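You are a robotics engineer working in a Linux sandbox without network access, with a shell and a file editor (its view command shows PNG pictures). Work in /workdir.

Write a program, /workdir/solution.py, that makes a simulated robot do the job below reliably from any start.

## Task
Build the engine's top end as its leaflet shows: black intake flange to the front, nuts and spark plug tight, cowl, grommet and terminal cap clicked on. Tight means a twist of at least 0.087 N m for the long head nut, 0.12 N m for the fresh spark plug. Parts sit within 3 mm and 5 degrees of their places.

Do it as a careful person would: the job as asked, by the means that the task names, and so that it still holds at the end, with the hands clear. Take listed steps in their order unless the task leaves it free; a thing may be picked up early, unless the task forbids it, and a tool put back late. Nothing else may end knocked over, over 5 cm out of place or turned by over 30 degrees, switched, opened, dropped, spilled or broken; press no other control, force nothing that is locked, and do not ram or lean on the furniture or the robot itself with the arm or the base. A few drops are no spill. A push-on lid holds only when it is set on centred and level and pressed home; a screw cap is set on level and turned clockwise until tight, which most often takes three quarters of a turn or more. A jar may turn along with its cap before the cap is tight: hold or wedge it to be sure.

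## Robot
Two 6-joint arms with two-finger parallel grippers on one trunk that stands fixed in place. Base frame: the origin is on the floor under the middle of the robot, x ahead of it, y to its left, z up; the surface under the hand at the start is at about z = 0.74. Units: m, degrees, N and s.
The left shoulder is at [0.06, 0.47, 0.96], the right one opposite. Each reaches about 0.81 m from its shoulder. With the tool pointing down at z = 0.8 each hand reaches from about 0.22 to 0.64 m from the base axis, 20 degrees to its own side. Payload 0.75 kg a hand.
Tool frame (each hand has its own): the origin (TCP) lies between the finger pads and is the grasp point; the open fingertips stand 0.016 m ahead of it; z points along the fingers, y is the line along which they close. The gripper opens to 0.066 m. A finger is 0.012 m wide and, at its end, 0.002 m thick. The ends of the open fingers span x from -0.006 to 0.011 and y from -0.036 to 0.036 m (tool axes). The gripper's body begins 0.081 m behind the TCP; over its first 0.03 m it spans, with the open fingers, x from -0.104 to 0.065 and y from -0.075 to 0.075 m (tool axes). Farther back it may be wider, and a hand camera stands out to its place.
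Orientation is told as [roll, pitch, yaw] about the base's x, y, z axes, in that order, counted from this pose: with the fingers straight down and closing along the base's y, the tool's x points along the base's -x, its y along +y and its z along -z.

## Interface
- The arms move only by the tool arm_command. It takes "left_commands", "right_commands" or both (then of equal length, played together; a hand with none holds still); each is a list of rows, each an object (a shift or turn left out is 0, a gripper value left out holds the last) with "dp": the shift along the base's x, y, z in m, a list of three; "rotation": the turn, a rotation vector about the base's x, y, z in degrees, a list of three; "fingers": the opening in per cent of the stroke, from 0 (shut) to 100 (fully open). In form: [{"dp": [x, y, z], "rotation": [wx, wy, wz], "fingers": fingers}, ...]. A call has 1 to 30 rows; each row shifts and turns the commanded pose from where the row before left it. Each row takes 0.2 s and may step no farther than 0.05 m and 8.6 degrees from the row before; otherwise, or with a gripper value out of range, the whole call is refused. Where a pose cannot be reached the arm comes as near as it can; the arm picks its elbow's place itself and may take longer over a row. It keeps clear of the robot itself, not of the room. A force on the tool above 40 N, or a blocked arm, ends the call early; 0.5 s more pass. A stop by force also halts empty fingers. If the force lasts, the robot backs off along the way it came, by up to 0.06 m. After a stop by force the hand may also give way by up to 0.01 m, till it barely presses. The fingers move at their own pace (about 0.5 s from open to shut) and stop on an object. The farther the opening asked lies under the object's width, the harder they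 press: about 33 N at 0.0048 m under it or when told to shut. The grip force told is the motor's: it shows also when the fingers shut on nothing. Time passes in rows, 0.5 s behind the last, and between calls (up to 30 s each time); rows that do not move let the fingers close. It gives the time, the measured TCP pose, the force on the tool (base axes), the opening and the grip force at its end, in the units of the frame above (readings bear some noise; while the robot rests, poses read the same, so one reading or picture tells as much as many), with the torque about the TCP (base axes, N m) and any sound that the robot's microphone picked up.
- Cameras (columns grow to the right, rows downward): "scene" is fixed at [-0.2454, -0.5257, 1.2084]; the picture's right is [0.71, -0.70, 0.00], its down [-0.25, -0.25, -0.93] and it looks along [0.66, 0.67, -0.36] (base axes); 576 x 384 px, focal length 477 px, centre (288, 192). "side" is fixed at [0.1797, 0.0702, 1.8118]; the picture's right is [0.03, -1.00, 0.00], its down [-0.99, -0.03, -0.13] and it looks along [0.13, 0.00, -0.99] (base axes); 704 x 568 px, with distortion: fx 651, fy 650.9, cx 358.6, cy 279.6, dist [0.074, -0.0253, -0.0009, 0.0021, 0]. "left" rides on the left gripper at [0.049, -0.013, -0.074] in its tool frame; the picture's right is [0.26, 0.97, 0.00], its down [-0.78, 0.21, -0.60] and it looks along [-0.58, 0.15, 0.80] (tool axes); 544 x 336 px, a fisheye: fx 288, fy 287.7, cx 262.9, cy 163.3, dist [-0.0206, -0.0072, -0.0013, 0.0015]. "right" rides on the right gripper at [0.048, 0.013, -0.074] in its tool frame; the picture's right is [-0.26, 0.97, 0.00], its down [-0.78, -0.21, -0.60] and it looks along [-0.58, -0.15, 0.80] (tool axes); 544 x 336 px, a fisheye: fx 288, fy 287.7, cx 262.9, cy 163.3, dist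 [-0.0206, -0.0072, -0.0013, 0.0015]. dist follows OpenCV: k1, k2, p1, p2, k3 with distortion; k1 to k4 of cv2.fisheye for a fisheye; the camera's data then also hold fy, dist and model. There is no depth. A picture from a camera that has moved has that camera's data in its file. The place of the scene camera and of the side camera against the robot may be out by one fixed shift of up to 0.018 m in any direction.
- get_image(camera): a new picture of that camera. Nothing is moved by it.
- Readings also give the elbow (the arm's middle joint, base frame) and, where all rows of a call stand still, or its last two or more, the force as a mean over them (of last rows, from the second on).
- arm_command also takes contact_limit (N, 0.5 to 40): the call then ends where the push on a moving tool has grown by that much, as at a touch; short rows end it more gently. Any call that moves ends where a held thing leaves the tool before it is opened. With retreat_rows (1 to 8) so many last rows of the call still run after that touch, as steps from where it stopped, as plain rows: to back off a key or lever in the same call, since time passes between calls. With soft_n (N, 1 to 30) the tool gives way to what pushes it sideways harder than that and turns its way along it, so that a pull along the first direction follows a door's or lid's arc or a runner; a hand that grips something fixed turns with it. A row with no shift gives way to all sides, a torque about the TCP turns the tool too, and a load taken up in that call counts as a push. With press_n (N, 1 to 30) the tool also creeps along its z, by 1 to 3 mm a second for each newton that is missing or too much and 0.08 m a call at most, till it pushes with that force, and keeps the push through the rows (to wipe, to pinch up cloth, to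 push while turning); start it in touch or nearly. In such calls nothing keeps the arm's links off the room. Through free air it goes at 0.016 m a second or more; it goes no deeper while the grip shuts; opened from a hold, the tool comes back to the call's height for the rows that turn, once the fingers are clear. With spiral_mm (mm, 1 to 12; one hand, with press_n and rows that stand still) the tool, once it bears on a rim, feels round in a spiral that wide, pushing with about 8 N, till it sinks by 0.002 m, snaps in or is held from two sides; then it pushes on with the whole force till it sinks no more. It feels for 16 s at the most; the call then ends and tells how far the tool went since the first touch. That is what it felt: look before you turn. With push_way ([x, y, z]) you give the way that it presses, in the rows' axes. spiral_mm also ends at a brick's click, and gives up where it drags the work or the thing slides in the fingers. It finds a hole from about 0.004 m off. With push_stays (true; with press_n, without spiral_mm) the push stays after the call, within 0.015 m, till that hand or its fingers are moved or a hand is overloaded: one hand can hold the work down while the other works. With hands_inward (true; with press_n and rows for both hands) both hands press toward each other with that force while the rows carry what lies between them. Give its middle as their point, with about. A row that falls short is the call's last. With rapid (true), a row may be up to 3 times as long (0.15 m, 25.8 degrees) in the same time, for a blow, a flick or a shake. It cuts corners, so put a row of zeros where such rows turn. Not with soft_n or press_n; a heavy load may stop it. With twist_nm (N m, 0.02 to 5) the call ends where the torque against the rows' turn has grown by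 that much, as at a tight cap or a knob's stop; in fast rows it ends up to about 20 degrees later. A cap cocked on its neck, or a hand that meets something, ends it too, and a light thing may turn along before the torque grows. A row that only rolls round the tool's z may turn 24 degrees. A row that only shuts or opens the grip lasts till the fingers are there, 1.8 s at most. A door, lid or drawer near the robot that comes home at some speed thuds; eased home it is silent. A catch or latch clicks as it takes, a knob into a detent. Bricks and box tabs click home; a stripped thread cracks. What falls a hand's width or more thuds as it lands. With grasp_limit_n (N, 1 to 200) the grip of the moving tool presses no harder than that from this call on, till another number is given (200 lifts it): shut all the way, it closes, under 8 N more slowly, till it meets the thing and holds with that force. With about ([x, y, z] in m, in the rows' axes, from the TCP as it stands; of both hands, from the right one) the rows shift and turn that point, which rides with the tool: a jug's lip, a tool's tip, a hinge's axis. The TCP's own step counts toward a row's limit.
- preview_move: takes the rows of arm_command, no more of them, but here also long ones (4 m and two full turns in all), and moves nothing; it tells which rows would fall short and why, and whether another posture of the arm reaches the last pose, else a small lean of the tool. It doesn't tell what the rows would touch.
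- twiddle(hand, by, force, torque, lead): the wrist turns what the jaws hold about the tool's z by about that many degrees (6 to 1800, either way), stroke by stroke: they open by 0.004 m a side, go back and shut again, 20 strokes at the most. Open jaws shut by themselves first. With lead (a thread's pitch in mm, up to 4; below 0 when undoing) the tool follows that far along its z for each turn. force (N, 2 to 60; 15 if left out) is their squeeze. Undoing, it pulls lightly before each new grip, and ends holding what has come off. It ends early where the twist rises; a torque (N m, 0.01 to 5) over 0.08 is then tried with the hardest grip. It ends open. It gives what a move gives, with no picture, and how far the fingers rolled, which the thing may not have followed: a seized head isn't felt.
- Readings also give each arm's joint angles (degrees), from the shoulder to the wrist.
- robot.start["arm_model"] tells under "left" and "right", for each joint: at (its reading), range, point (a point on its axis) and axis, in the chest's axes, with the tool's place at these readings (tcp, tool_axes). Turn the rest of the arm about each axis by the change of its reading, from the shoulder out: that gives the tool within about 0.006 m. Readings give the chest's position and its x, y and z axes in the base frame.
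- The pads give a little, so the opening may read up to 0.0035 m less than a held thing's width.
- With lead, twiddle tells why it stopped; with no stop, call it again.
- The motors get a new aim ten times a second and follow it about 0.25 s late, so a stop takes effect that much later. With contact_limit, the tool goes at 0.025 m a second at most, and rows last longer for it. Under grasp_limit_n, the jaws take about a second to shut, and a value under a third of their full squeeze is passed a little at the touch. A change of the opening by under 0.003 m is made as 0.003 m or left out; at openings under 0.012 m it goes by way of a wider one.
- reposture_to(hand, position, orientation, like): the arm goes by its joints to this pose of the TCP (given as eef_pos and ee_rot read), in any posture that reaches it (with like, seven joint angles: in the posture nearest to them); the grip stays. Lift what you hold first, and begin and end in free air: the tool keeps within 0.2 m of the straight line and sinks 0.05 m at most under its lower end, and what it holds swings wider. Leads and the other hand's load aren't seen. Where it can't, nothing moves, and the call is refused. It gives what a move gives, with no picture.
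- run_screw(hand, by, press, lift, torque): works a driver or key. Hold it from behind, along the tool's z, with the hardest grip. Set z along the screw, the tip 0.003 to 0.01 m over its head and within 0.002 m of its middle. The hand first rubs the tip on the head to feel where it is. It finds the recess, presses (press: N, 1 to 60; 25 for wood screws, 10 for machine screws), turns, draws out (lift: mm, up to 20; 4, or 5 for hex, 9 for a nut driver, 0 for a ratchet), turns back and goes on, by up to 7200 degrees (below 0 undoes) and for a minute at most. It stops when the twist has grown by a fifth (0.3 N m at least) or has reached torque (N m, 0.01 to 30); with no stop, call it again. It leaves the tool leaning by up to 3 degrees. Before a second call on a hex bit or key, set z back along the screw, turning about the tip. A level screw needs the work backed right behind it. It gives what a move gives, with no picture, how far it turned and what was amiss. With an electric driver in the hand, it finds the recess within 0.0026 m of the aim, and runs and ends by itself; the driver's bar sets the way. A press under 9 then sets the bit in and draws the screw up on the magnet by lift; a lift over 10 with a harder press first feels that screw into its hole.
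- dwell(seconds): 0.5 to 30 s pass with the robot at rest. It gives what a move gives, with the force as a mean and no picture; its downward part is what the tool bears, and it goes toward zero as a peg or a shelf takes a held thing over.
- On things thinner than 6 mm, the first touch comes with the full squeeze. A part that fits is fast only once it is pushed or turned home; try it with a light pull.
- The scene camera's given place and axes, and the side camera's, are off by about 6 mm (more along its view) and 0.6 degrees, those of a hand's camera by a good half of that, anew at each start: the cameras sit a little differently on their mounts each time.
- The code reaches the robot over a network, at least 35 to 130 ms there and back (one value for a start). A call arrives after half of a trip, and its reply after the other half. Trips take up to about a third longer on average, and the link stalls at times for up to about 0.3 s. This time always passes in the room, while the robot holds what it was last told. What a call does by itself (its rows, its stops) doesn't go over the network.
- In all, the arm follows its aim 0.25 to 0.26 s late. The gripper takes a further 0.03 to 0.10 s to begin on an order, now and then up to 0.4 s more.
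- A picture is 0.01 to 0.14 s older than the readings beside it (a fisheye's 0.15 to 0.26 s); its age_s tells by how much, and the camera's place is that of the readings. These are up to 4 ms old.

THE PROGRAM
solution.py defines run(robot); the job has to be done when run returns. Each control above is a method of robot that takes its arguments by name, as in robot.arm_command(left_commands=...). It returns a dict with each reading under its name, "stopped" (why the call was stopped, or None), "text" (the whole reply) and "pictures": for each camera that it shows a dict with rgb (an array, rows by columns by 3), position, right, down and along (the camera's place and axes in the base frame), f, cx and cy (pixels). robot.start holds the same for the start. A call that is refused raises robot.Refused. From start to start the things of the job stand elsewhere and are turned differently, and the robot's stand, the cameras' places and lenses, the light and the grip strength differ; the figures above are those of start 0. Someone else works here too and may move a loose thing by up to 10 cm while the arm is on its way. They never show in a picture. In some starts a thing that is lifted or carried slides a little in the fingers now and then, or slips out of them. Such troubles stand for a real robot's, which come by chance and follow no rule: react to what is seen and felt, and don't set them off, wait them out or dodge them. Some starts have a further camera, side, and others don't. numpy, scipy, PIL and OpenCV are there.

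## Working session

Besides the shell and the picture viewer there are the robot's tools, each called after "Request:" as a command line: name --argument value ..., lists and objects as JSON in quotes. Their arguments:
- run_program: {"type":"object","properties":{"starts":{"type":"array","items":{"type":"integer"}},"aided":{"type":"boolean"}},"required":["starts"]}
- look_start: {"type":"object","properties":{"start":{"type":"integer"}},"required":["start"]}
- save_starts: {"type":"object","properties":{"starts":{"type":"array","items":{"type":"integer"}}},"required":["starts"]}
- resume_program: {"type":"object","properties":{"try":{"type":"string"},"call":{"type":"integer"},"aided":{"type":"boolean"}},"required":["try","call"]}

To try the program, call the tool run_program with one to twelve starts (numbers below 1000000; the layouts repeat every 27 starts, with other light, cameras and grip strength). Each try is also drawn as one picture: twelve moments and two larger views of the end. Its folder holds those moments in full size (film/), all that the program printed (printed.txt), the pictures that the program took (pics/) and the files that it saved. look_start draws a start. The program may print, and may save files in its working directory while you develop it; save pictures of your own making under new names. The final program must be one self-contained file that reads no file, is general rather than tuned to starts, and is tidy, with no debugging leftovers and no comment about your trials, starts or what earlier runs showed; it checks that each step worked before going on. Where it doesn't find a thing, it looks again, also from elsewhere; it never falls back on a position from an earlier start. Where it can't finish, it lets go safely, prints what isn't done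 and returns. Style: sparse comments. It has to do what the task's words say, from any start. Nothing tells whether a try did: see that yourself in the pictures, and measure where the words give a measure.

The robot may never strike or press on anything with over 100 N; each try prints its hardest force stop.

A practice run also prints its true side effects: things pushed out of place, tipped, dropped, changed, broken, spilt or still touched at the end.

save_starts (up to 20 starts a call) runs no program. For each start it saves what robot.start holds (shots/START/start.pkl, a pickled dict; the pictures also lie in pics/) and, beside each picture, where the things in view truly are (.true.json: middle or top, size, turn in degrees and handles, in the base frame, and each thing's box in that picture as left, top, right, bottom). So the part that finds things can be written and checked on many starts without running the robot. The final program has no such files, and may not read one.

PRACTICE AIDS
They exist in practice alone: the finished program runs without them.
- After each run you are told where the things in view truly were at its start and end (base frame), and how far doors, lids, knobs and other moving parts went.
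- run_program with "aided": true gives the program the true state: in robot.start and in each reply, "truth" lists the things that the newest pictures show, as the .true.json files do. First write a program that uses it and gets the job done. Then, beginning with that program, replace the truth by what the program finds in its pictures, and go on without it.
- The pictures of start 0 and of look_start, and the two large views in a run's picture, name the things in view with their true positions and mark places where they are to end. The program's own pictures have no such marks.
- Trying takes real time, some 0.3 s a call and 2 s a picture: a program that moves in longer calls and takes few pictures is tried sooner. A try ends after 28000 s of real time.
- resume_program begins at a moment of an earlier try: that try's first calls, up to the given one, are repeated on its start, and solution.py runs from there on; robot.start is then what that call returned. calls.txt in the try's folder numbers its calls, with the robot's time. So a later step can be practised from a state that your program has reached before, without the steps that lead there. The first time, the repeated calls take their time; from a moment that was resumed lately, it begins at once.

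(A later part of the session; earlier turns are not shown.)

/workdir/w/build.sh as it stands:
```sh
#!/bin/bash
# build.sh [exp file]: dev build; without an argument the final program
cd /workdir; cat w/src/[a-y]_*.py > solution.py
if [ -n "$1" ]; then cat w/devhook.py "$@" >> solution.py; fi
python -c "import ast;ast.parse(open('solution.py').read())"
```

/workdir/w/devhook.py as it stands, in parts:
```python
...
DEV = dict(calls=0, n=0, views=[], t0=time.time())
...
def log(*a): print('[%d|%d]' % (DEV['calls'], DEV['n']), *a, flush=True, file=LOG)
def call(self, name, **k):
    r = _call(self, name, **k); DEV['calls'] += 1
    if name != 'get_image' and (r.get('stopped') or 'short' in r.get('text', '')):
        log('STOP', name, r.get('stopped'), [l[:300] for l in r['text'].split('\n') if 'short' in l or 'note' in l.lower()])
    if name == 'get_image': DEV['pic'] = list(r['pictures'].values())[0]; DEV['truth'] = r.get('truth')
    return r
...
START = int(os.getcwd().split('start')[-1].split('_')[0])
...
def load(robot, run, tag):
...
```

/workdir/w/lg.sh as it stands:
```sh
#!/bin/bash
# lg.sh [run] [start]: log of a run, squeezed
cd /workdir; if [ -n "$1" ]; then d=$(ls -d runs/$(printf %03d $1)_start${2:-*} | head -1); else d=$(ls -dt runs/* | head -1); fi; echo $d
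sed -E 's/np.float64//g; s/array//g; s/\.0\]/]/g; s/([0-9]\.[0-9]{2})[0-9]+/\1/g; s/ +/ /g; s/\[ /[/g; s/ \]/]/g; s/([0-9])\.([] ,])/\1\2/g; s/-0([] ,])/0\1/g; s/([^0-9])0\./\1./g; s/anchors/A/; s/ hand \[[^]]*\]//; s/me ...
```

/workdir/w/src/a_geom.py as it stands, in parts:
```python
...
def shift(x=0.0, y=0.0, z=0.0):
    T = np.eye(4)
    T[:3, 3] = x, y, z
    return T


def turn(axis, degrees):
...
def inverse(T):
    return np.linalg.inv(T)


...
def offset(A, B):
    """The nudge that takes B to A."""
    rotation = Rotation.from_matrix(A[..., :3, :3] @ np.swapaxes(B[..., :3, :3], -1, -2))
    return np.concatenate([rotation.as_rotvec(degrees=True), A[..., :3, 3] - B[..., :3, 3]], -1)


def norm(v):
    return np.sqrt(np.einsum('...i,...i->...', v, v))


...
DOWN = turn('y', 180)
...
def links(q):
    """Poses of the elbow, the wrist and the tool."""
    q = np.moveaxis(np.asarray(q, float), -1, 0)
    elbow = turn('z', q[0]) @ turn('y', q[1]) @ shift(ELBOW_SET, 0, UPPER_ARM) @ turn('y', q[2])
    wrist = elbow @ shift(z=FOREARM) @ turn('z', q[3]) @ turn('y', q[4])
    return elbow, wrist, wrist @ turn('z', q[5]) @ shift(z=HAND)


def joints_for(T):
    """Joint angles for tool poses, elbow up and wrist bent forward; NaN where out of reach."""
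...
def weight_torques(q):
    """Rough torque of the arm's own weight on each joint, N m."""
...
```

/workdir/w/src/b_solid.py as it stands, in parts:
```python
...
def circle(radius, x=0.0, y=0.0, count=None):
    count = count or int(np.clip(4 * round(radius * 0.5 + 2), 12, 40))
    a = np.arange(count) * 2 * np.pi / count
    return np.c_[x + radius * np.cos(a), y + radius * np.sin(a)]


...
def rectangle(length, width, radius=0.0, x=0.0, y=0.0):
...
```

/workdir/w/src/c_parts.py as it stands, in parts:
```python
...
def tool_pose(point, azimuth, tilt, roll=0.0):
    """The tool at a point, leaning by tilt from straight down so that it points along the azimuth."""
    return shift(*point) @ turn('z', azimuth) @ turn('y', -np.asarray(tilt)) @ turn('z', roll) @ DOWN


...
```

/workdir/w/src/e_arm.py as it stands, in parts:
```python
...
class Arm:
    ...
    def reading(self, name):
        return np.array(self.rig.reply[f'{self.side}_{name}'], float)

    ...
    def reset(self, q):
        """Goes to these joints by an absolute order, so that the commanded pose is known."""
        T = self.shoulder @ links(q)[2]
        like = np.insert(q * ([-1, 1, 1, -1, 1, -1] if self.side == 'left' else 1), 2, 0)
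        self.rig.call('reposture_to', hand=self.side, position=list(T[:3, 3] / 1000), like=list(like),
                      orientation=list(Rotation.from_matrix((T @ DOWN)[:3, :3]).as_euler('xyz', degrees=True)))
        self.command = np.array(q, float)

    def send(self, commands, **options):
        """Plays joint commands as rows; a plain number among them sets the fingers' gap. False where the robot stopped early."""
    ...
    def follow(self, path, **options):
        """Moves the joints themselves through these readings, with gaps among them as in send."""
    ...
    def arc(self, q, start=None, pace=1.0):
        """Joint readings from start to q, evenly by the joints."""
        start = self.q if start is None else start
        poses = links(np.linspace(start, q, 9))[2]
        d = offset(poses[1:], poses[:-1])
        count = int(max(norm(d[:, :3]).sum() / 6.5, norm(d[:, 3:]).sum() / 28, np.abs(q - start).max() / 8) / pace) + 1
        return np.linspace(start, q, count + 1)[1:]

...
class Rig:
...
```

View /workdir/w/m.png

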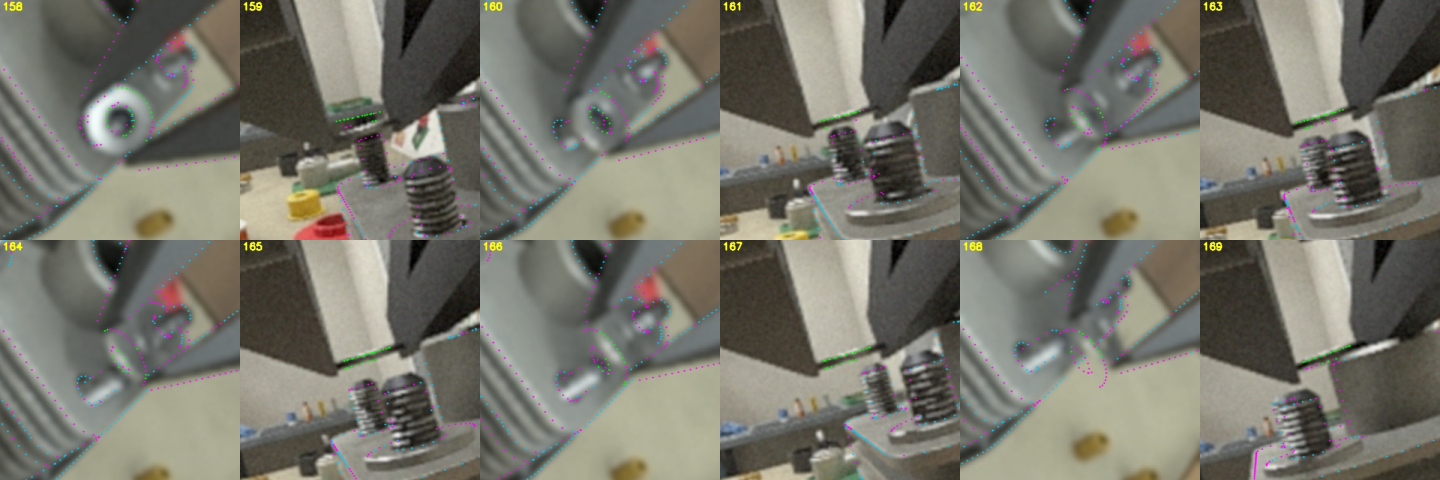

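```bash
cd /workdir; cat >> w/devhook.py <<'EOF'
TRACE = []
_call3 = Rig.call
def call3(self, name, **k):
    r = _call3(self, name, **k)
    if name != 'get_image' and hasattr(self, 'arms'):
        side = 'left' if 'left_commands' in k or k.get('hand') == 'left' else 'right'; a = getattr(self, side); rows = k.get(side + '_commands', [])
        e = dict(call=DEV['calls'], name=name, side=side, before=a.command.copy(), q=a.q, rows=rows, t=r['time_s'], force=a.reading('force'), torque=a.reading('torque'), gap=a.gap, stopped=r.get('stopped'), opts={x: y for x, y in k.items() if 'commands' not in x}, hand=a.hand, joints=r[side + '_joint angles'])
        with open('trace.pkl', 'ab') as f: pickle.dump(e, f)
    return r
Rig.call = call3
EOF
cat > w/y1.py <<'EOF'


def run(robot):
    rig = Rig(robot); rng = np.random.default_rng(START); out = []
    for arm in rig.arms: arm.reset(arm.parked)
    for arm in rig.arms:
        s = 1 if arm.side == 'left' else -1
        for p, az, tilt in (((470, 0, 950), -s * 48, 25), ((330, s * 230, 850), -s * 40, 10), ((600, 0, 950), -s * 40, 40)):
            q0 = joints_for(inverse(arm.shoulder) @ tool_pose(p, az, tilt)); arm.follow(arm.arc(q0)); c0 = arm.command.copy(); L = [('go', arm.command.copy(), arm.q)]
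            for i in range(90):
                c = c0 + rng.normal(0, .5, 6) if i % 6 == 0 else arm.command + (rng.random(6) < .6) * (rng.normal(0, .25, 6) + .2 * np.sign(c - c0))
                n = (1, 1, 4)[i // 30]
                arm.send(np.linspace(arm.command, c, n + 1)[1:]); L.append((n, arm.command.copy(), arm.q))
                if i % 10 == 5: rig.call('dwell', seconds=1); L.append(('dwell', arm.command.copy(), arm.q))
            out.append((arm.side, p, q0, L))
        arm.follow(arm.arc(arm.parked))
    pickle.dump(out, open('out.pkl', 'wb'))
EOF
w/build.sh w/y1.py
```

```text
(no output)
```

Request:
run_program --starts '[135,136]' --aided true

```text
start 135: the program ran to its end; ended at 648 s after 604 calls; force stops 0; side effects: none; picture: runs/038_start135/film.png
truly, at the start (base frame, m): base gasket middle [0.305, 0.3, 0.756], turned -90.0 degrees; cylinder barrel middle [0.309, 0.404, 0.764], turned -166.0 degrees; copper head gasket middle [0.304, 0.21, 0.756], turned -88.0 degrees; cylinder head middle [0.531, 0.213, 0.754], turned 114.0 degrees; head washer middle [0.281, -0.141, 0.747], turned -85.0 degrees; head washer middle [0.285, -0.173, 0.756], turned -90.0 degrees; head washer middle [0.284, -0.205, 0.747], turned -88.0 degrees; head washer middle [0.285, -0.251, 0.751], turned -88.0 degrees; long head nut middle [0.427, -0.07, 0.748], turned -81.0 degrees; long head nut middle [0.264, -0.065, 0.748], turned -127.0 degrees; long head nut middle [0.351, -0.142, 0.748], turned -102.0 degrees; long head nut middle [0.319, -0.155, 0.748], turned -92.0 degrees; fresh spark plug middle [0.415, -0.12, 0.767], turned -90.0 degrees; red cowl middle [0.45, -0.223, 0.761], turned 48.0 degrees; cowl grommet middle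 [0.507, -0.106, 0.747], turned -97.0 degrees; terminal cap middle [0.56, -0.138, 0.756], turned -68.0 degrees
truly, at the end (base frame, m): base gasket middle [0.305, 0.3, 0.756], turned -90.0 degrees; cylinder barrel middle [0.309, 0.404, 0.764], turned -166.0 degrees; copper head gasket middle [0.304, 0.21, 0.756], turned -88.0 degrees; cylinder head middle [0.531, 0.213, 0.754], turned 114.0 degrees; head washer middle [0.281, -0.141, 0.747], turned -85.0 degrees; head washer middle [0.285, -0.173, 0.756], turned -90.0 degrees; head washer middle [0.284, -0.205, 0.747], turned -88.0 degrees; head washer middle [0.285, -0.251, 0.751], turned -88.0 degrees; long head nut middle [0.427, -0.07, 0.748], turned -81.0 degrees; long head nut middle [0.264, -0.065, 0.748], turned -127.0 degrees; long head nut middle [0.351, -0.142, 0.748], turned -102.0 degrees; long head nut middle [0.319, -0.155, 0.748], turned -92.0 degrees; fresh spark plug middle [0.415, -0.12, 0.767], turned -90.0 degrees; red cowl middle [0.45, -0.223, 0.761], turned 48.0 degrees; cowl grommet middle [0.507, -0.106, 0.747], turned -97.0 degrees; terminal cap middle [0.56, -0.138, 0.756], turned -68.0 degrees

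start 136: the program ran to its end; ended at 635 s after 604 calls; force stops 1, the hardest at 58 N; side effects: none; picture: runs/038_start136/film.png
truly, at the start (base frame, m): base gasket middle [0.305, 0.3, 0.756], turned -90.0 degrees; cylinder barrel middle [0.407, 0.168, 0.764], turned 163.0 degrees; copper head gasket middle [0.305, 0.21, 0.756], turned -90.0 degrees; cylinder head middle [0.418, 0.285, 0.754], turned -75.0 degrees; head washer middle [0.285, -0.129, 0.756], turned -90.0 degrees; head washer middle [0.282, -0.188, 0.747], turned -92.0 degrees; head washer middle [0.285, -0.217, 0.756], turned -90.0 degrees; head washer middle [0.285, -0.261, 0.756], turned -90.0 degrees; long head nut middle [0.366, -0.06, 0.745], turned -141.0 degrees; long head nut middle [0.341, -0.101, 0.748], turned -62.0 degrees; long head nut middle [0.349, -0.183, 0.748], turned -114.0 degrees; long head nut middle [0.354, -0.273, 0.745], turned 169.0 degrees; fresh spark plug middle [0.415, -0.12, 0.767], turned -90.0 degrees; red cowl middle [0.433, -0.194, 0.761], turned -93.0 degrees; cowl grommet middle [0.5, -0.08, 0.747], turned -88.0 degrees; terminal cap middle [0.463, -0.262, 0.756], turned -69.0 degrees
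truly, at the end (base frame, m): base gasket middle [0.305, 0.3, 0.756], turned -90.0 degrees; cylinder barrel middle [0.407, 0.168, 0.764], turned 163.0 degrees; copper head gasket middle [0.305, 0.21, 0.756], turned -90.0 degrees; cylinder head middle [0.418, 0.285, 0.754], turned -75.0 degrees; head washer middle [0.285, -0.129, 0.756], turned -90.0 degrees; head washer middle [0.282, -0.188, 0.747], turned -92.0 degrees; head washer middle [0.285, -0.217, 0.756], turned -90.0 degrees; head washer middle [0.285, -0.261, 0.756], turned -90.0 degrees; long head nut middle [0.366, -0.06, 0.745], turned -141.0 degrees; long head nut middle [0.341, -0.101, 0.748], turned -62.0 degrees; long head nut middle [0.349, -0.183, 0.748], turned -114.0 degrees; long head nut middle [0.354, -0.273, 0.745], turned 169.0 degrees; fresh spark plug middle [0.415, -0.12, 0.767], turned -90.0 degrees; red cowl middle [0.433, -0.194, 0.761], turned -93.0 degrees; cowl grommet middle [0.5, -0.08, 0.747], turned -88.0 degrees; terminal cap middle [0.463, -0.262, 0.756], turned -69.0 degrees
```

```bash
cd /workdir; grep STOP runs/038_start136/log.txt | cut -c1-200; cat > w/q1.py <<'EOF'
import pickle,numpy as np,sys,cv2
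def plot(series,W=520,H=170,title=''):
    im=np.full((H,W,3),255,np.uint8); ys=np.concatenate([s[1] for s in series]); lo,hi=ys.min()-.05,ys.max()+.05; xs=np.concatenate([s[0] for s in series]); x0,x1=xs.min(),xs.max()
    for x,y,c,line in series:
        P=np.c_[(x-x0)/(x1-x0+1e-9)*(W-40)+35,(hi-y)/(hi-lo)*(H-10)+5].astype(int)
        if line: cv2.polylines(im,[P],False,c,1)
        else:
            for p in P: cv2.circle(im,tuple(map(int,p)),2,c,-1)
    cv2.putText(im,'%.2f'%hi,(0,12),0,.35,(0,0,0)); cv2.putText(im,'%.2f'%lo,(0,H-3),0,.35,(0,0,0)); cv2.putText(im,title,(60,12),0,.4,(0,0,0)); cv2.rectangle(im,(0,0),(W-1,H-1),(150,150,150))
    return im
if __name__=='__main__':
    O=pickle.load(open('runs/038_start135/out.pkl','rb')); cols=[]
    for side,p,q0,L in [O[0],O[3],O[4]]:
        C=np.array([l[1] for l in L]); Q=np.array([l[2] for l in L]); ims=[]
        for j in range(6):
            e=Q[:,j]-C[:,j]; d=np.r_[0,np.diff(Q[:,j])]; i=np.arange(len(e))*1.
            ims.append(plot([(i,e,(200,200,200),1),(i[d>.02],e[d>.02],(0,0,255),0),(i[d<-.02],e[d<-.02],(255,0,0),0),(i[abs(d)<=.02],e[abs(d)<=.02],(0,160,0),0)],title='%s %s j%d'%(side,p,j)))
        cols.append(np.vstack(ims))
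    cv2.imwrite('w/a.png',np.hstack(cols))
EOF
python w/q1.py
```

```text
[103|0] STOP arm_command stopped in row 6 (left hand): the force on the tool passed its limit at 58 N (the readings are from after the stop); the commanded pose is now the measured one []
[203|0] STOP arm_command None ['left hand out of reach, approached as far as the arm can: row 9 (row 9: the arm is stretched; short by 0.008 m and 1.0 degrees)']
[532|0] STOP arm_command None ['right hand out of reach, approached as far as the arm can: row 1 (row 1: the arm is stretched; short by 0.007 m and 1.0 degrees)']
```

View /workdir/w/a.png

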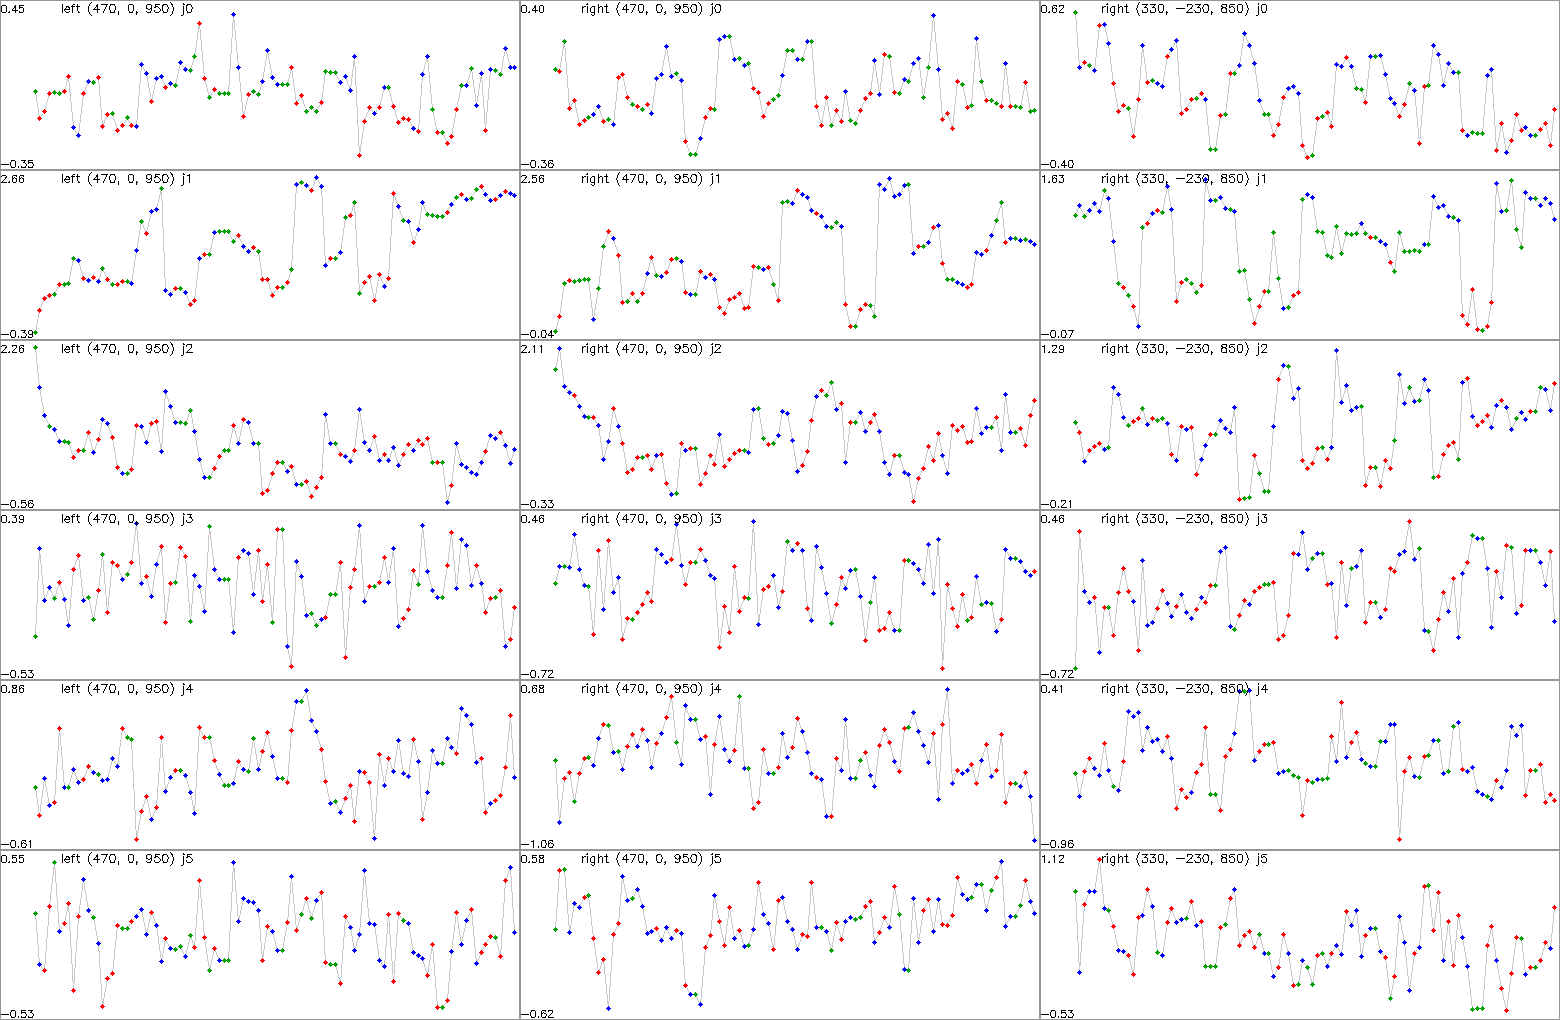

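```bash
cd /workdir; cat > w/q2.py <<'EOF'
import pickle,numpy as np
np.set_printoptions(precision=2,suppress=True,linewidth=200)
O=pickle.load(open('runs/038_start135/out.pkl','rb'))
side,p,q0,L=O[3]
for i in range(1,46): print('%5s'%L[i][0],'dc',' '.join('%5.2f'%x for x in L[i][1]-L[i-1][1]),' dq',' '.join('%5.2f'%x for x in L[i][2]-L[i-1][2]),' e',' '.join('%5.2f'%x for x in L[i][2]-L[i][1]))
def tr(f):
    out=[]
    with open(f,'rb') as h:
        while True:
            try: out.append(pickle.load(h))
            except EOFError: return out
T=tr('runs/038_start135/trace.pkl'); e=T[20]; print(e['q'],e['joints'],e['force'],e['t']-T[19]['t'])
EOF
python w/q2.py
```

```text
    1 dc  0.92 -0.18 -0.50 -0.60  0.59 -0.39  dq  0.90  0.06 -0.17 -0.48 -0.09  0.06  e  0.08  0.26  2.06  0.07 -0.82  0.47
    1 dc -0.13 -0.53  0.29  0.00  0.00  0.00  dq  0.01  0.01 -0.29  0.00  0.48  0.00  e  0.22  0.80  1.48  0.08 -0.34  0.47
    1 dc  0.62  0.00 -0.22 -0.52  0.00  0.00  dq  0.30  0.05 -0.32 -0.53  0.06 -0.47  e -0.09  0.85  1.38  0.07 -0.28 -0.00
    1 dc  0.00  0.00  0.06 -0.47  0.30 -0.52  dq  0.04 -0.02  0.02 -0.23 -0.01 -0.31  e -0.05  0.83  1.34  0.32 -0.60  0.21
    1 dc  0.33  0.00 -0.15 -0.17  0.00 -0.04  dq  0.22  0.01 -0.33 -0.43  0.32 -0.06  e -0.17  0.84  1.16  0.06 -0.28  0.18
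    1 dc  0.11  0.00 -0.03  0.00  0.00  0.00  dq  0.13  0.01 -0.17 -0.12  0.16  0.08  e -0.15  0.86  1.01 -0.06 -0.12  0.26
dwell dc  0.00  0.00  0.00  0.00  0.00  0.00  dq  0.01  0.00 -0.01 -0.01  0.00  0.02  e -0.13  0.86  1.01 -0.07 -0.11  0.28
    1 dc -2.53  0.59  0.19  1.64 -0.12  2.59  dq -2.52 -0.06  0.19  1.29 -0.21  2.27  e -0.12  0.22  1.01 -0.42 -0.20 -0.05
    1 dc -0.08 -0.49  0.04 -0.40 -0.43  0.57  dq -0.04  0.01 -0.09  0.22 -0.13  0.31  e -0.08  0.71  0.87  0.20  0.10 -0.30
    1 dc  0.16 -0.69 -0.13  0.14  0.21  0.11  dq  0.10  0.00 -0.65 -0.29  0.36  0.21  e -0.15  1.40  0.36 -0.24  0.25 -0.20
    1 dc  0.00 -0.14 -0.47 -0.29  0.00  0.27  dq  0.01  0.09 -0.20  0.22 -0.01 -0.10  e -0.15  1.64  0.63  0.27  0.24 -0.57
    1 dc  0.00 -0.06 -0.22 -0.34  0.00  0.67  dq -0.02 -0.17  0.30 -0.73 -0.29  1.23  e -0.17  1.53  1.14 -0.11 -0.06 -0.02
    1 dc -0.20  0.35  0.00 -0.25  0.00  0.00  dq  0.03  0.08 -0.28 -0.14  0.01  0.09  e  0.06  1.26  0.86 -0.00 -0.05  0.07
    1 dc  0.89  0.82  1.25  1.31 -0.80 -3.71  dq  0.90  0.06  0.98  0.86 -0.99 -3.35  e  0.07  0.49  0.60 -0.46 -0.24  0.42
    1 dc  0.52  0.00  0.56  0.34 -0.10 -0.32  dq  0.41  0.02  0.13  0.50  0.14 -0.51  e -0.04  0.51  0.16 -0.30  0.01  0.24
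    1 dc  0.05  0.00  0.00  0.00  0.00  0.00  dq  0.02  0.13  0.04 -0.01  0.13  0.02  e -0.07  0.64  0.20 -0.31  0.14  0.26
    1 dc  0.31  0.15 -0.08  0.00  0.00 -0.18  dq  0.30  0.01  0.11  0.05 -0.13 -0.12  e -0.08  0.50  0.39 -0.26  0.01  0.32
dwell dc  0.00  0.00  0.00  0.00  0.00  0.00  dq -0.01  0.13 -0.01  0.06  0.18 -0.13  e -0.09  0.63  0.38 -0.20  0.19  0.19
    1 dc  0.00 -0.36  0.27  0.00 -0.17  0.00  dq  0.02 -0.02  0.31  0.09 -0.29 -0.20  e -0.07  0.97  0.42 -0.12  0.07 -0.01
    1 dc  0.00 -0.20  0.35  0.19  0.00 -0.12  dq -0.04  0.05  0.14  0.13 -0.30 -0.10  e -0.11  1.22  0.21 -0.18 -0.22  0.01
    1 dc -1.10  0.29 -0.85 -1.43  1.09  0.53  dq -0.94 -0.01 -0.64 -1.05  1.36  0.55  e  0.05  0.93  0.42  0.21  0.05  0.03
    1 dc -0.38 -0.03  0.11  0.00 -0.18 -0.04  dq -0.36 -0.05  0.13 -0.04 -0.08 -0.12  e  0.07  0.91  0.43  0.17  0.15 -0.06
    1 dc -0.36  0.00  0.55 -0.07  0.44 -0.44  dq -0.23  0.06  0.11 -0.14  0.62 -0.34  e  0.20  0.97 -0.01  0.10  0.32  0.04
    1 dc  0.10 -0.19  0.00  0.00  0.00  0.03  dq -0.04  0.03 -0.16  0.02  0.23 -0.06  e  0.06  1.19 -0.17  0.13  0.55 -0.04
    1 dc  0.00  0.00  0.00 -0.56  0.48  0.00  dq  0.01  0.01  0.01 -0.30 -0.02  0.06  e  0.07  1.20 -0.16  0.38  0.05  0.01
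    1 dc  0.00  0.00  0.00 -0.49  0.00 -0.09  dq -0.03 -0.04  0.76 -0.79 -0.24 -0.12  e  0.04  1.16  0.60  0.09 -0.19 -0.01
    1 dc  0.32  0.55 -0.88  1.76 -0.68  0.95  dq  0.03  0.04 -0.97  1.61 -0.04  0.56  e -0.25  0.66  0.50 -0.05  0.45 -0.40
    1 dc  0.04  0.00  0.00 -0.04  0.05  0.00  dq -0.02 -0.03  0.02  0.12 -0.09 -0.07  e -0.31  0.63  0.53  0.11  0.31 -0.47
dwell dc  0.00  0.00  0.00  0.00  0.00  0.00  dq  0.00  0.00  0.00  0.00  0.00  0.00  e -0.31  0.63  0.53  0.11  0.31 -0.47
    1 dc -0.10 -0.32  0.62  0.03  0.00  0.00  dq -0.02  0.05  0.08  0.12 -0.23 -0.08  e -0.23  1.00 -0.01  0.20  0.08 -0.54
    1 dc  0.22  0.00  0.00  0.00  0.00 -0.02  dq  0.31 -0.10  0.16 -0.08  0.04  0.41  e -0.14  0.90  0.15  0.13  0.12 -0.11
    1 dc  0.00  0.00 -0.13 -0.38  0.56  0.00  dq  0.04  0.03  0.14 -0.49 -0.07  0.09  e -0.09  0.94  0.42  0.01 -0.52 -0.02
    1 dc  0.00  0.00  0.25 -0.28  0.11 -0.44  dq -0.00 -0.07  0.11 -0.30  0.66 -0.15  e -0.09  0.87  0.29 -0.01  0.03  0.27
    1 dc -1.07  0.65 -0.86  1.10 -1.49  0.71  dq -0.74  0.19 -0.40  0.59 -1.18  0.52  e  0.24  0.41  0.75 -0.52  0.34  0.08
    1 dc -0.29  0.25  0.69 -0.14  0.00  0.22  dq -0.28  0.15  0.20  0.17 -0.36  0.04  e  0.25  0.31  0.26 -0.22 -0.02 -0.10
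    1 dc  0.00 -0.01  0.20  0.41  0.00  0.52  dq  0.00  0.21  0.31  0.22 -0.13  0.81  e  0.25  0.54  0.36 -0.40 -0.15  0.18
    1 dc  0.00  0.36  0.00  0.00  0.00  0.00  dq -0.11  0.38  0.09  0.49  0.11 -0.23  e  0.14  0.56  0.45  0.08 -0.03 -0.05
    1 dc  0.00  0.36  0.00  0.42 -0.58  0.00  dq  0.00  0.44  0.05  0.09  0.01  0.06  e  0.15  0.64  0.50 -0.25  0.55  0.01
    1 dc  0.00  0.34  0.00  0.00  0.00  0.03  dq -0.03  0.09 -0.00  0.10 -0.78 -0.09  e  0.11  0.38  0.50 -0.15 -0.23 -0.11
dwell dc  0.00  0.00  0.00  0.00  0.00  0.00  dq  0.01  0.02 -0.02 -0.00 -0.00  0.01  e  0.12  0.41  0.47 -0.15 -0.23 -0.10
    1 dc  1.90 -0.64 -0.74 -1.56  1.62 -0.74  dq  1.78  0.03 -0.08 -1.00  1.19 -0.62  e  0.00  1.08  1.13  0.41 -0.67  0.02
    1 dc  0.45  0.00  0.00  0.00  0.76  0.21  dq  0.43 -0.01  0.01 -0.76  0.82  0.56  e -0.02  1.06  1.14 -0.35 -0.60  0.38
    1 dc  0.37  0.00  0.48 -0.16  0.34  0.04  dq  0.25 -0.05  0.01  0.10  0.93 -0.20  e -0.13  1.02  0.68 -0.09 -0.02  0.13
    1 dc  0.17  0.00  0.40  0.00  0.00  0.00  dq  0.23  0.05  0.31  0.03 -0.26 -0.07  e -0.07  1.06  0.59 -0.07 -0.28  0.07
    1 dc -0.01  0.29  0.00 -0.19  0.00  0.25  dq  0.01 -0.00  0.01 -0.12 -0.00  0.06  e -0.05  0.77  0.60  0.01 -0.28 -0.13
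[ 20.48 -14.14 110.19  -0.12  82.35   0.69] [20.5, -14.1, 0.0, 110.2, -0.1, 82.4, 0.7] [2.9 0.8 1.1] 1.5999999999999979
```

```bash
cd /workdir; tail -c +900 w/x2.py | head -c 1800; echo; cat > w/q3.py <<'EOF'
import pickle,numpy as np,glob
exec(open('w/src/a_geom.py').read())
np.set_printoptions(precision=2,suppress=True,linewidth=200)
R=[]
for s in (135,136):
  O=pickle.load(open('runs/038_start%d/out.pkl'%s,'rb'))
  for k,(side,p,q0,L) in enumerate(O):
    if s==136 and k in(1,2,5): continue
    for i in range(12,len(L)):
        dc=L[i][1]-L[i-1][1]; dq=L[i][2]-L[i-1][2]; d=offset(links(L[i][1])[2],links(L[i-1][1])[2])
        R.append((0 if L[i][0]=='dwell' else L[i][0],norm(d[3:]),norm(d[:3]),*np.where(dc==0,dq,np.nan)))
R=np.array(R)
for n in (0,1,4):
  for lo,hi in ((0,.3),(.3,1),(1,2),(2,4),(4,20)):
    m=(R[:,0]==n)&(R[:,1]>=lo)&(R[:,1]<hi)
    if m.sum()>3: print(n,lo,hi,m.sum(),np.sqrt(np.nanmean(R[m,3:]**2,0)),np.nanmedian(abs(R[m,3:]),0))
EOF
python w/q3.py 2>/dev/null
```

```text
1:]); A.append(P())
                arm.send(np.linspace(c-J[1]*.7,c,rows+1)[1:]); B.append(P())
            A,B=loc(A),loc(B); log(arm.side,name,'hover sd',A.std(0),'step mean',(B-A).mean(0),'sd',(B-A).std(0)); out[arm.side,name]=A,B
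        for name,rows in (('line 2',2),('line 8',8)):
            A=[];B=[]
            for i in range(7):
                Z=lambda zs:joints_for(np.array([shift(z=z)@T for z in zs]))
                arm.follow(Z([10,20])); arm.follow(Z([15,10,7])); A.append(P()); arm.follow(Z(np.linspace(7,0,rows+1)[1:])); B.append(P())
            A,B=loc(A),loc(B); log(arm.side,name,'hover',A.mean(0),A.std(0),'end',B.mean(0),B.std(0),'step sd',(B-A).std(0)); out[arm.side,name]=A,B
        c=arm.command.copy(); A=[]
        for i in range(16): arm.send([c+J[0]*.04*i]); A.append(P())
        log('j0 sweep'); print(loc(A).T)
        c=arm.command.copy(); A=[]
        for i in range(16): arm.send([c+J[1]*.1*i]); A.append(P())
        log('j1 sweep'); print(loc(A).T)
        arm.follow(arm.arc(park(arm)))

0 0 0.3 72 [0.02 0.08 0.16 0.06 0.11 0.07] [0.   0.   0.01 0.   0.   0.  ]
1 0 0.3 7 [0.05 0.23 0.53 0.04 0.33 0.06] [0.05 0.02 0.05 0.03 0.22 0.05]
1 0.3 1 26 [0.09 0.32 0.57 0.2  0.35 0.17] [0.01 0.09 0.05 0.08 0.14 0.05]
1 1 2 73 [0.08 0.16 0.83 0.16 0.23 0.18] [0.03 0.05 0.06 0.1  0.13 0.05]
1 2 4 140 [0.08 0.27 0.53 0.21 0.53 0.19] [0.03 0.05 0.13 0.07 0.13 0.11]
1 4 20 171 [0.06 0.23 1.43 0.25 0.33 0.24] [0.04 0.07 0.15 0.11 0.22 0.16]
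4 0 0.3 4 [0.02 0.1  0.17 0.27 0.19 0.01] [0.01 0.07 0.11 0.13 0.11 0.01]
4 0.3 1 24 [0.05 0.49 0.45 0.17 0.53 0.04] [0.01 0.04 0.06 0.09 0.21 0.01]
4 1 2 36 [0.06 0.15 0.6  0.2  0.48 0.16] [0.02 0.05 0.06 0.09 0.12 0.05]
4 2 4 86 [0.07 0.33 0.92 0.18 0.9  0.19] [0.03 0.06 0.11 0.09 0.3  0.09]
4 4 20 98 [0.1  0.22 0.95 0.2  0.51 0.23] [0.03 0.05 0.18 0.1  0.24 0.1 ]
```

```bash
cd /workdir; cat > w/y2.py <<'EOF'


def run(robot):
    rig = Rig(robot); out = {}
    for arm in rig.arms: arm.reset(arm.parked)
    arm = rig.right; s = -1
    q0 = joints_for(inverse(arm.shoulder) @ tool_pose((460, 0, 1010), 48, 25)); R = turn('z', q0[0])[:3, :3]
    def P():
        d = offset(links(arm.q)[2], links(q0)[2]); return np.r_[d[3:] @ R, d[:3] @ R]
    def rows(z, n=1, **k):
        r = rig.call('arm_command', right_commands=[dict(dp=[0, 0, z / 1000 / n])] * n, **k); return r
    def repo(z):
        T = arm.shoulder @ shift(z=z) @ links(q0)[2]
        rig.call('reposture_to', hand='right', position=list(T[:3, 3] / 1000), orientation=list(Rotation.from_matrix((T @ DOWN)[:3, :3]).as_euler('xyz', degrees=True)))
    modes = dict(zero=(None, lambda: rows(0)), zero5=(None, lambda: rows(0, 5)), tiny=(None, lambda: rows(-.01)), tiny5=(None, lambda: rows(-.05, 5)),
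                 plain=(5, lambda: rows(-5)), plain10=(5, lambda: rows(-5, 10)), rapid=(5, lambda: rows(-5, rapid=True)), contact=(5, lambda: rows(-5, contact_limit=30)),
                 soft=(5, lambda: rows(-5, soft_n=25)), press=(5, lambda: rows(0, press_n=3, push_way=[0, 0, -1])), repo=('r', lambda: repo(0)))
    for name, (up, f) in modes.items():
        arm.reset(q0); rows(0); L = []
        for i in range(14):
            if up == 'r': repo(12); repo(5)
            elif up: rows(12 if name != 'press' else 7 - min(P()[2], 0)); rows(-7)
            a = P(); t = rig.reply['time_s']
            try: r = f()
            except Trouble as e: log(name, e); break
            L.append(np.r_[a, P(), rig.reply['time_s'] - t])
        if L:
            L = np.array(L); d = L[:, 6:12] - L[:, :6]; out[name] = L
            log(name, 'step mean', d.mean(0)[:3], 'sd', d.std(0), 'end sd', L[:, 6:9].std(0), 'dt', L[:, 12].mean().round(1))
    arm.reset(arm.parked); pickle.dump(out, open('out.pkl', 'wb'))
EOF
w/build.sh w/y2.py
```

```text
(no output)
```

Request:
run_program --starts '[135]' --aided true

```text
start 135: the program ran to its end; ended at 344 s after 375 calls; force stops 0; side effects: none; picture: runs/039_start135/film.png
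truly, at the start (base frame, m): base gasket middle [0.305, 0.3, 0.756], turned -90.0 degrees; cylinder barrel middle [0.309, 0.404, 0.764], turned -166.0 degrees; copper head gasket middle [0.304, 0.21, 0.756], turned -88.0 degrees; cylinder head middle [0.531, 0.213, 0.754], turned 114.0 degrees; head washer middle [0.281, -0.141, 0.747], turned -85.0 degrees; head washer middle [0.285, -0.173, 0.756], turned -90.0 degrees; head washer middle [0.284, -0.205, 0.747], turned -88.0 degrees; head washer middle [0.285, -0.251, 0.751], turned -88.0 degrees; long head nut middle [0.427, -0.07, 0.748], turned -81.0 degrees; long head nut middle [0.264, -0.065, 0.748], turned -127.0 degrees; long head nut middle [0.351, -0.142, 0.748], turned -102.0 degrees; long head nut middle [0.319, -0.155, 0.748], turned -92.0 degrees; fresh spark plug middle [0.415, -0.12, 0.767], turned -90.0 degrees; red cowl middle [0.45, -0.223, 0.761], turned 48.0 degrees; cowl grommet middle [0.507, -0.106, 0.747], turned -97.0 degrees; terminal cap middle [0.56, -0.138, 0.756], turned -68.0 degrees
truly, at the end (base frame, m): base gasket middle [0.305, 0.3, 0.756], turned -90.0 degrees; cylinder barrel middle [0.309, 0.404, 0.764], turned -166.0 degrees; copper head gasket middle [0.304, 0.21, 0.756], turned -88.0 degrees; cylinder head middle [0.531, 0.213, 0.754], turned 114.0 degrees; head washer middle [0.281, -0.141, 0.747], turned -85.0 degrees; head washer middle [0.285, -0.173, 0.756], turned -90.0 degrees; head washer middle [0.284, -0.205, 0.747], turned -88.0 degrees; head washer middle [0.285, -0.251, 0.751], turned -88.0 degrees; long head nut middle [0.427, -0.07, 0.748], turned -81.0 degrees; long head nut middle [0.264, -0.065, 0.748], turned -127.0 degrees; long head nut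 middle [0.351, -0.142, 0.748], turned -102.0 degrees; long head nut middle [0.319, -0.155, 0.748], turned -92.0 degrees; fresh spark plug middle [0.415, -0.12, 0.767], turned -90.0 degrees; red cowl middle [0.45, -0.223, 0.761], turned 48.0 degrees; cowl grommet middle [0.507, -0.106, 0.747], turned -97.0 degrees; terminal cap middle [0.56, -0.138, 0.756], turned -68.0 degrees
```

```bash
cd /workdir; w/lg.sh 39
```

```text
runs/039_start135
[18|0] zero step mean [0 0 0] sd [0 0 0 0 0 0] end sd [0 0 0] dt .8
[34|0] zero5 step mean [0 0 .01] sd [0 0 .03 0 0 0] end sd [0 0 .05] dt 1.6
[50|0] tiny step mean [0 0 0] sd [0 0 0 0 0 0] end sd [0 0 0] dt .8
[66|0] tiny5 step mean [.01 0 0] sd [.04 0 0 0 0 0] end sd [.06 0 0] dt 1.6
[110|0] plain step mean [.02 -.02 -7.2] sd [.39 .13 1.72 0 .16 .05] end sd [.54 .1 2.43] dt .8
[154|0] plain10 step mean [-.01 .04 -7.58] sd [.38 .11 2.26 .04 .17 .04] end sd [.39 .09 1.91] dt 2.6
[198|0] rapid step mean [-.19 .03 -8.47] sd [.41 .17 2.16 .04 .19 .02] end sd [.43 .14 2.1] dt .8
[242|0] contact step mean [.16 -.1 -6.91] sd [.36 .16 1.6 .03 .17 .01] end sd [.43 .21 1.97] dt .8
[286|0] soft step mean [.07 .06 -7.58] sd [.27 .16 1.19 0 .11 0] end sd [.65 .19 3.65] dt .8
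[330|0] press step mean [.07 -.14 -3.76] sd [.3 .29 1.53 .02 .14 .03] end sd [.53 .99 4.55] dt .8
[374|0] repo step mean [-.12 .07 -7.88] sd [.15 .13 .57 0 .05 0] end sd [.15 .13 .49] dt .8
```

```bash
cd /workdir; python - <<'EOF'
import pickle,numpy as np
np.set_printoptions(precision=1,suppress=True,linewidth=200)
O=pickle.load(open('runs/039_start135/out.pkl','rb'))
for k in ('plain','plain10','soft','repo'):
    L=O[k]; print(k); print(' z hover',L[:,2]); print(' z end  ',L[:,8]); print(' r hover',L[:,0]); print(' r end  ',L[:,6])
EOF
cat > w/trace.py <<'EOF'
import pickle,glob
def trace(run,start='*'):
    out=[]
    with open(glob.glob('/workdir/runs/%03d_start%s/trace.pkl'%(run,start))[0],'rb') as h:
        while True:
            try: out.append(pickle.load(h))
            except EOFError: return out
EOF
```

```text
plain
 z hover [ -3.   -6.3  -7.3  -8.1  -2.3 -10.2  -8.7  -6.8  -5.8  -7.8  -5.6  -6.1  -3.3  -4.7]
 z end   [-10.1 -13.9 -13.4 -16.4  -9.9 -14.3 -15.  -15.1 -15.8 -13.2 -14.6 -14.3  -7.4 -13.4]
 r hover [-1.3 -0.4 -0.5 -0.6  0.1 -1.3 -1.2 -0.7 -0.8 -1.2 -0.8 -0.4  0.2 -0.7]
 r end   [-1.4 -0.6 -0.5 -1.1 -0.1 -0.7 -1.2 -1.  -1.  -0.4 -0.8 -0.7  0.9 -0.6]
plain10
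 z hover [ -4.7  -3.9 -10.3  -6.1  -4.9  -7.2  -7.7 -12.1 -11.   -7.7  -9.5  -7.   -8.4  -9.7]
 z end   [-15.2 -14.6 -15.6 -11.4 -14.2 -12.5 -17.7 -17.7 -16.3 -16.4 -15.6 -15.7 -18.8 -14.6]
 r hover [-0.3 -0.2 -0.8 -0.6 -0.2 -0.5 -0.5 -0.7 -0.5 -0.1 -0.2 -0.2 -0.7 -0.5]
 r end   [-1.1 -0.6 -0.9 -0.1 -0.7 -0.5 -0.2 -0.8 -0.2 -0.   0.1 -0.2 -0.9 -0. ]
soft
 z hover [ -9.5 -10.5  -9.2  -7.3  -7.1  -7.7  -6.4  -2.5  -5.9 -12.3 -11.4 -10.1 -16.4 -17.6]
 z end   [-17.1 -19.5 -16.7 -14.4 -14.4 -14.3 -13.3  -9.8 -16.7 -20.5 -18.9 -18.  -23.4 -23. ]
 r hover [-0.7 -0.7 -0.1 -0.2  0.  -0.3 -0.3  0.6  0.3 -0.6 -0.7  0.1 -1.3 -1.6]
 r end   [-0.2 -1.2 -0.2  0.1  0.1 -0.1  0.1  0.9  0.2 -0.7 -0.4 -0.2 -1.4 -1.5]
repo
 z hover [-18.1 -17.1 -18.1 -17.  -17.2 -17.4 -18.3 -17.6 -15.8 -16.4 -18.2 -17.1 -16.9 -16.4]
 z end   [-25.6 -25.4 -25.4 -25.5 -25.3 -24.6 -25.9 -24.8 -24.9 -23.9 -25.5 -25.1 -25.2 -24.8]
 r hover [ 0.3  0.5  0.5  0.5  0.3  0.5  0.3  0.2  0.3  0.5  0.1 -0.1  0.3  0.2]
 r end   [ 0.3  0.4  0.4  0.2  0.2  0.5 -0.1  0.1  0.1  0.2  0.1  0.2  0.2 -0. ]
```

```bash
cd /workdir; python - <<'EOF'
import pickle,numpy as np,sys
sys.path.insert(0,'w'); from trace import trace
exec(open('w/src/a_geom.py').read())
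np.set_printoptions(precision=2,suppress=True,linewidth=200)
exec(open('w/trace.py').read())
T=trace(39); q0=T[3]['before']
for i,e in enumerate(T):
    if (e['name']=='reposture_to' and i<336 and i>1) or i in (3,4,68,69,70,71,72,73,333,334,335,336,337,338,339,340): print(i,e['name'],[r['dp'][2]*1e3 for r in e['rows']][:1],e['q']-q0,offset(links(e['q'])[2],links(q0)[2])[3:],e['force'],'%.1f'%(e['t']-T[i-1]['t']))
print(q0,weight_torques(q0))
EOF
```

```text
2 reposture_to [] [ 0.05  0.43  0.86  0.18  0.3  -0.09] [ -2.7  -1.5 -10.8] [-3.5 -5.9 -1.4] 2.0
3 arm_command [0.0] [ 0.05  0.42  0.9   0.18  0.18 -0.09] [ -2.5  -1.3 -10.7] [-4.4 -5.3 -0.1] 0.8
4 arm_command [0.0] [ 0.05  0.42  0.9   0.18  0.18 -0.09] [ -2.5  -1.3 -10.7] [-4.4 -5.6 -1.6] 0.8
18 reposture_to [] [ 0.05  0.42  0.9   0.18  0.18 -0.09] [ -2.5  -1.3 -10.7] [-4.3 -4.8 -1.8] 0.7
34 reposture_to [] [ 0.05  0.42  0.87  0.18  0.2  -0.09] [ -2.5  -1.3 -10.6] [-4.  -5.4 -1.3] 0.8
50 reposture_to [] [ 0.05  0.42  0.87  0.18  0.2  -0.09] [ -2.5  -1.3 -10.6] [-3.6 -5.4 -1.8] 0.9
66 reposture_to [] [ 0.04  0.47  0.79  0.18  0.24 -0.09] [ -2.4  -1.2 -10.6] [-3.5 -5.7 -0.9] 0.8
68 arm_command [12.0] [ 0.02  0.48 -0.9   0.15  1.82 -0.03] [-2.5 -1.9 -1.8] [-4.2 -4.6 -1.5] 0.7
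69 arm_command [-7.0] [ 0.06  0.45 -0.47  0.11  0.92  0.02] [-1.6 -0.4 -3. ] [1.2 0.4 1.1] 0.8
70 arm_command [-5.0] [ 0.02  0.5   0.72  0.18 -0.02 -0.12] [ -1.5  -0.6 -10.1] [1.1 2.  1.6] 0.8
71 arm_command [12.0] [ 0.02  1.01 -2.45  0.14  2.64 -0.04] [-1.4 -0.6  1.6] [-4.4 -5.1 -1.6] 0.8
72 arm_command [-7.0] [ 0.02  1.09 -1.1   0.14  1.31 -0.02] [-0.8  0.1 -6.3] [1.3 1.8 0.7] 0.8
73 arm_command [-5.0] [ 0.02  1.11  0.24  0.19  0.25 -0.12] [ -1.    0.1 -13.9] [2.9 2.9 0.8] 0.8
110 reposture_to [] [ 0.01  1.1   0.41  0.2   0.19 -0.13] [ -1.1  -0.2 -14.8] [2.9 3.6 2. ] 0.8
154 reposture_to [] [ 0.06  1.4  -0.18  0.03  0.48  0.07] [ -0.6   0.5 -14.6] [2.8 3.7 0.8] 0.8
198 reposture_to [] [0.06 1.42 0.03 0.03 0.35 0.07] [ -0.7   0.4 -16. ] [3.1 5.4 2.1] 0.7
242 reposture_to [] [0.02 1.37 0.02 0.05 0.31 0.02] [ -0.3   0.2 -15.3] [2.9 4.  2.3] 0.8
286 reposture_to [] [0.04 1.58 0.89 0.06 0.03 0.05] [ -1.4  -0.7 -22.9] [ 0.3  1.6 -0.7] 0.8
330 reposture_to [] [-0.18  2.34  0.02  0.09  0.34 -0.26] [  1.5  -0.8 -25.8] [5.9 6.7 0.6] 0.9
332 reposture_to [] [-0.18  2.27 -2.3   0.06  2.53 -0.19] [  1.1  -1.5 -12.8] [-0.9 -1.  -0.7] 0.9
333 reposture_to [] [-0.17  2.32 -1.37  0.05  1.55 -0.16] [  1.5  -0.9 -18.1] [4.8 6.2 1.4] 0.8
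334 reposture_to [] [-0.18  2.32  0.02  0.05  0.36 -0.15] [  1.5  -0.9 -25.6] [6.  7.2 1.4] 0.8
335 reposture_to [] [-0.2   2.3  -2.61  0.06  2.7  -0.21] [  1.4  -1.4 -11.4] [-1.  -1.2 -1.9] 0.8
336 reposture_to [] [-0.19  2.33 -1.56  0.05  1.63 -0.18] [  1.8  -0.8 -17.1] [5.  5.7 1.4] 0.8
337 reposture_to [] [-0.18  2.37 -0.12  0.05  0.45 -0.15] [  1.6  -0.8 -25.4] [6.5 8.2 0.9] 0.8
338 reposture_to [] [-0.16  2.45 -2.56  0.05  2.71 -0.17] [  1.1  -1.2 -13.3] [-0.6 -0.4 -2.3] 0.9
339 reposture_to [] [-0.18  2.39 -1.5   0.05  1.61 -0.17] [  1.7  -0.8 -18.1] [6.2 6.  1.4] 0.8
340 reposture_to [] [-0.17  2.35 -0.08  0.05  0.43 -0.14] [  1.5  -0.8 -25.4] [5.5 6.7 0.9] 0.8
[49.85 38.94 44.35 -0.82 71.73  1.94] [0.   8.55 3.81 0.01 0.41 0.  ]
```

```bash
cd /workdir; cat > w/y3.py <<'EOF'


def run(robot):
    rig = Rig(robot); rng = np.random.default_rng(START); out = []
    for arm in rig.arms: arm.reset(arm.parked)
    for arm in rig.arms:
        s = 1 if arm.side == 'left' else -1
        for p, az, tilt in (((470, 0, 970), -s * 48, 25), ((330, s * 230, 870), -s * 40, 10), ((580, 0, 970), -s * 40, 40)):
            q0 = joints_for(inverse(arm.shoulder) @ tool_pose(p, az, tilt)); arm.reset(q0); c0 = arm.command.copy(); L = [('go', arm.command.copy(), arm.q)]
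            for i in range(60):
                c = c0 + rng.normal(0, 1, 6) if i % 6 == 0 else arm.command + (rng.random(6) < .6) * (rng.normal(0, .25, 6) + .2 * np.sign(c - c0))
                try: arm.reset(c)
                except Trouble as e: log(e); continue
                L.append((1, arm.command.copy(), arm.q))
                if i % 10 == 5: rig.call('dwell', seconds=1); L.append(('dwell', arm.command.copy(), arm.q))
            out.append((arm.side, p, q0, L))
        arm.reset(arm.parked)
    pickle.dump(out, open('out.pkl', 'wb'))
    arm = rig.left
    for z in (850, 800, 785, 775, 770, 766, 763, 760, 757, 754, 751, 748, 760, 800):
        try:
            arm.reset(joints_for(inverse(arm.shoulder) @ tool_pose((400, 165, z), -40, 10))); log(z, arm.reading('eef_pos') * 1e3, arm.reading('force'), rig.reply['time_s'], rig.reply['stopped'])
            if z == 751: log(rig.reply['text'])
        except Trouble as e: log(z, e)
    arm.reset(arm.parked)
EOF
w/build.sh w/y3.py
```

```text
(no output)
```

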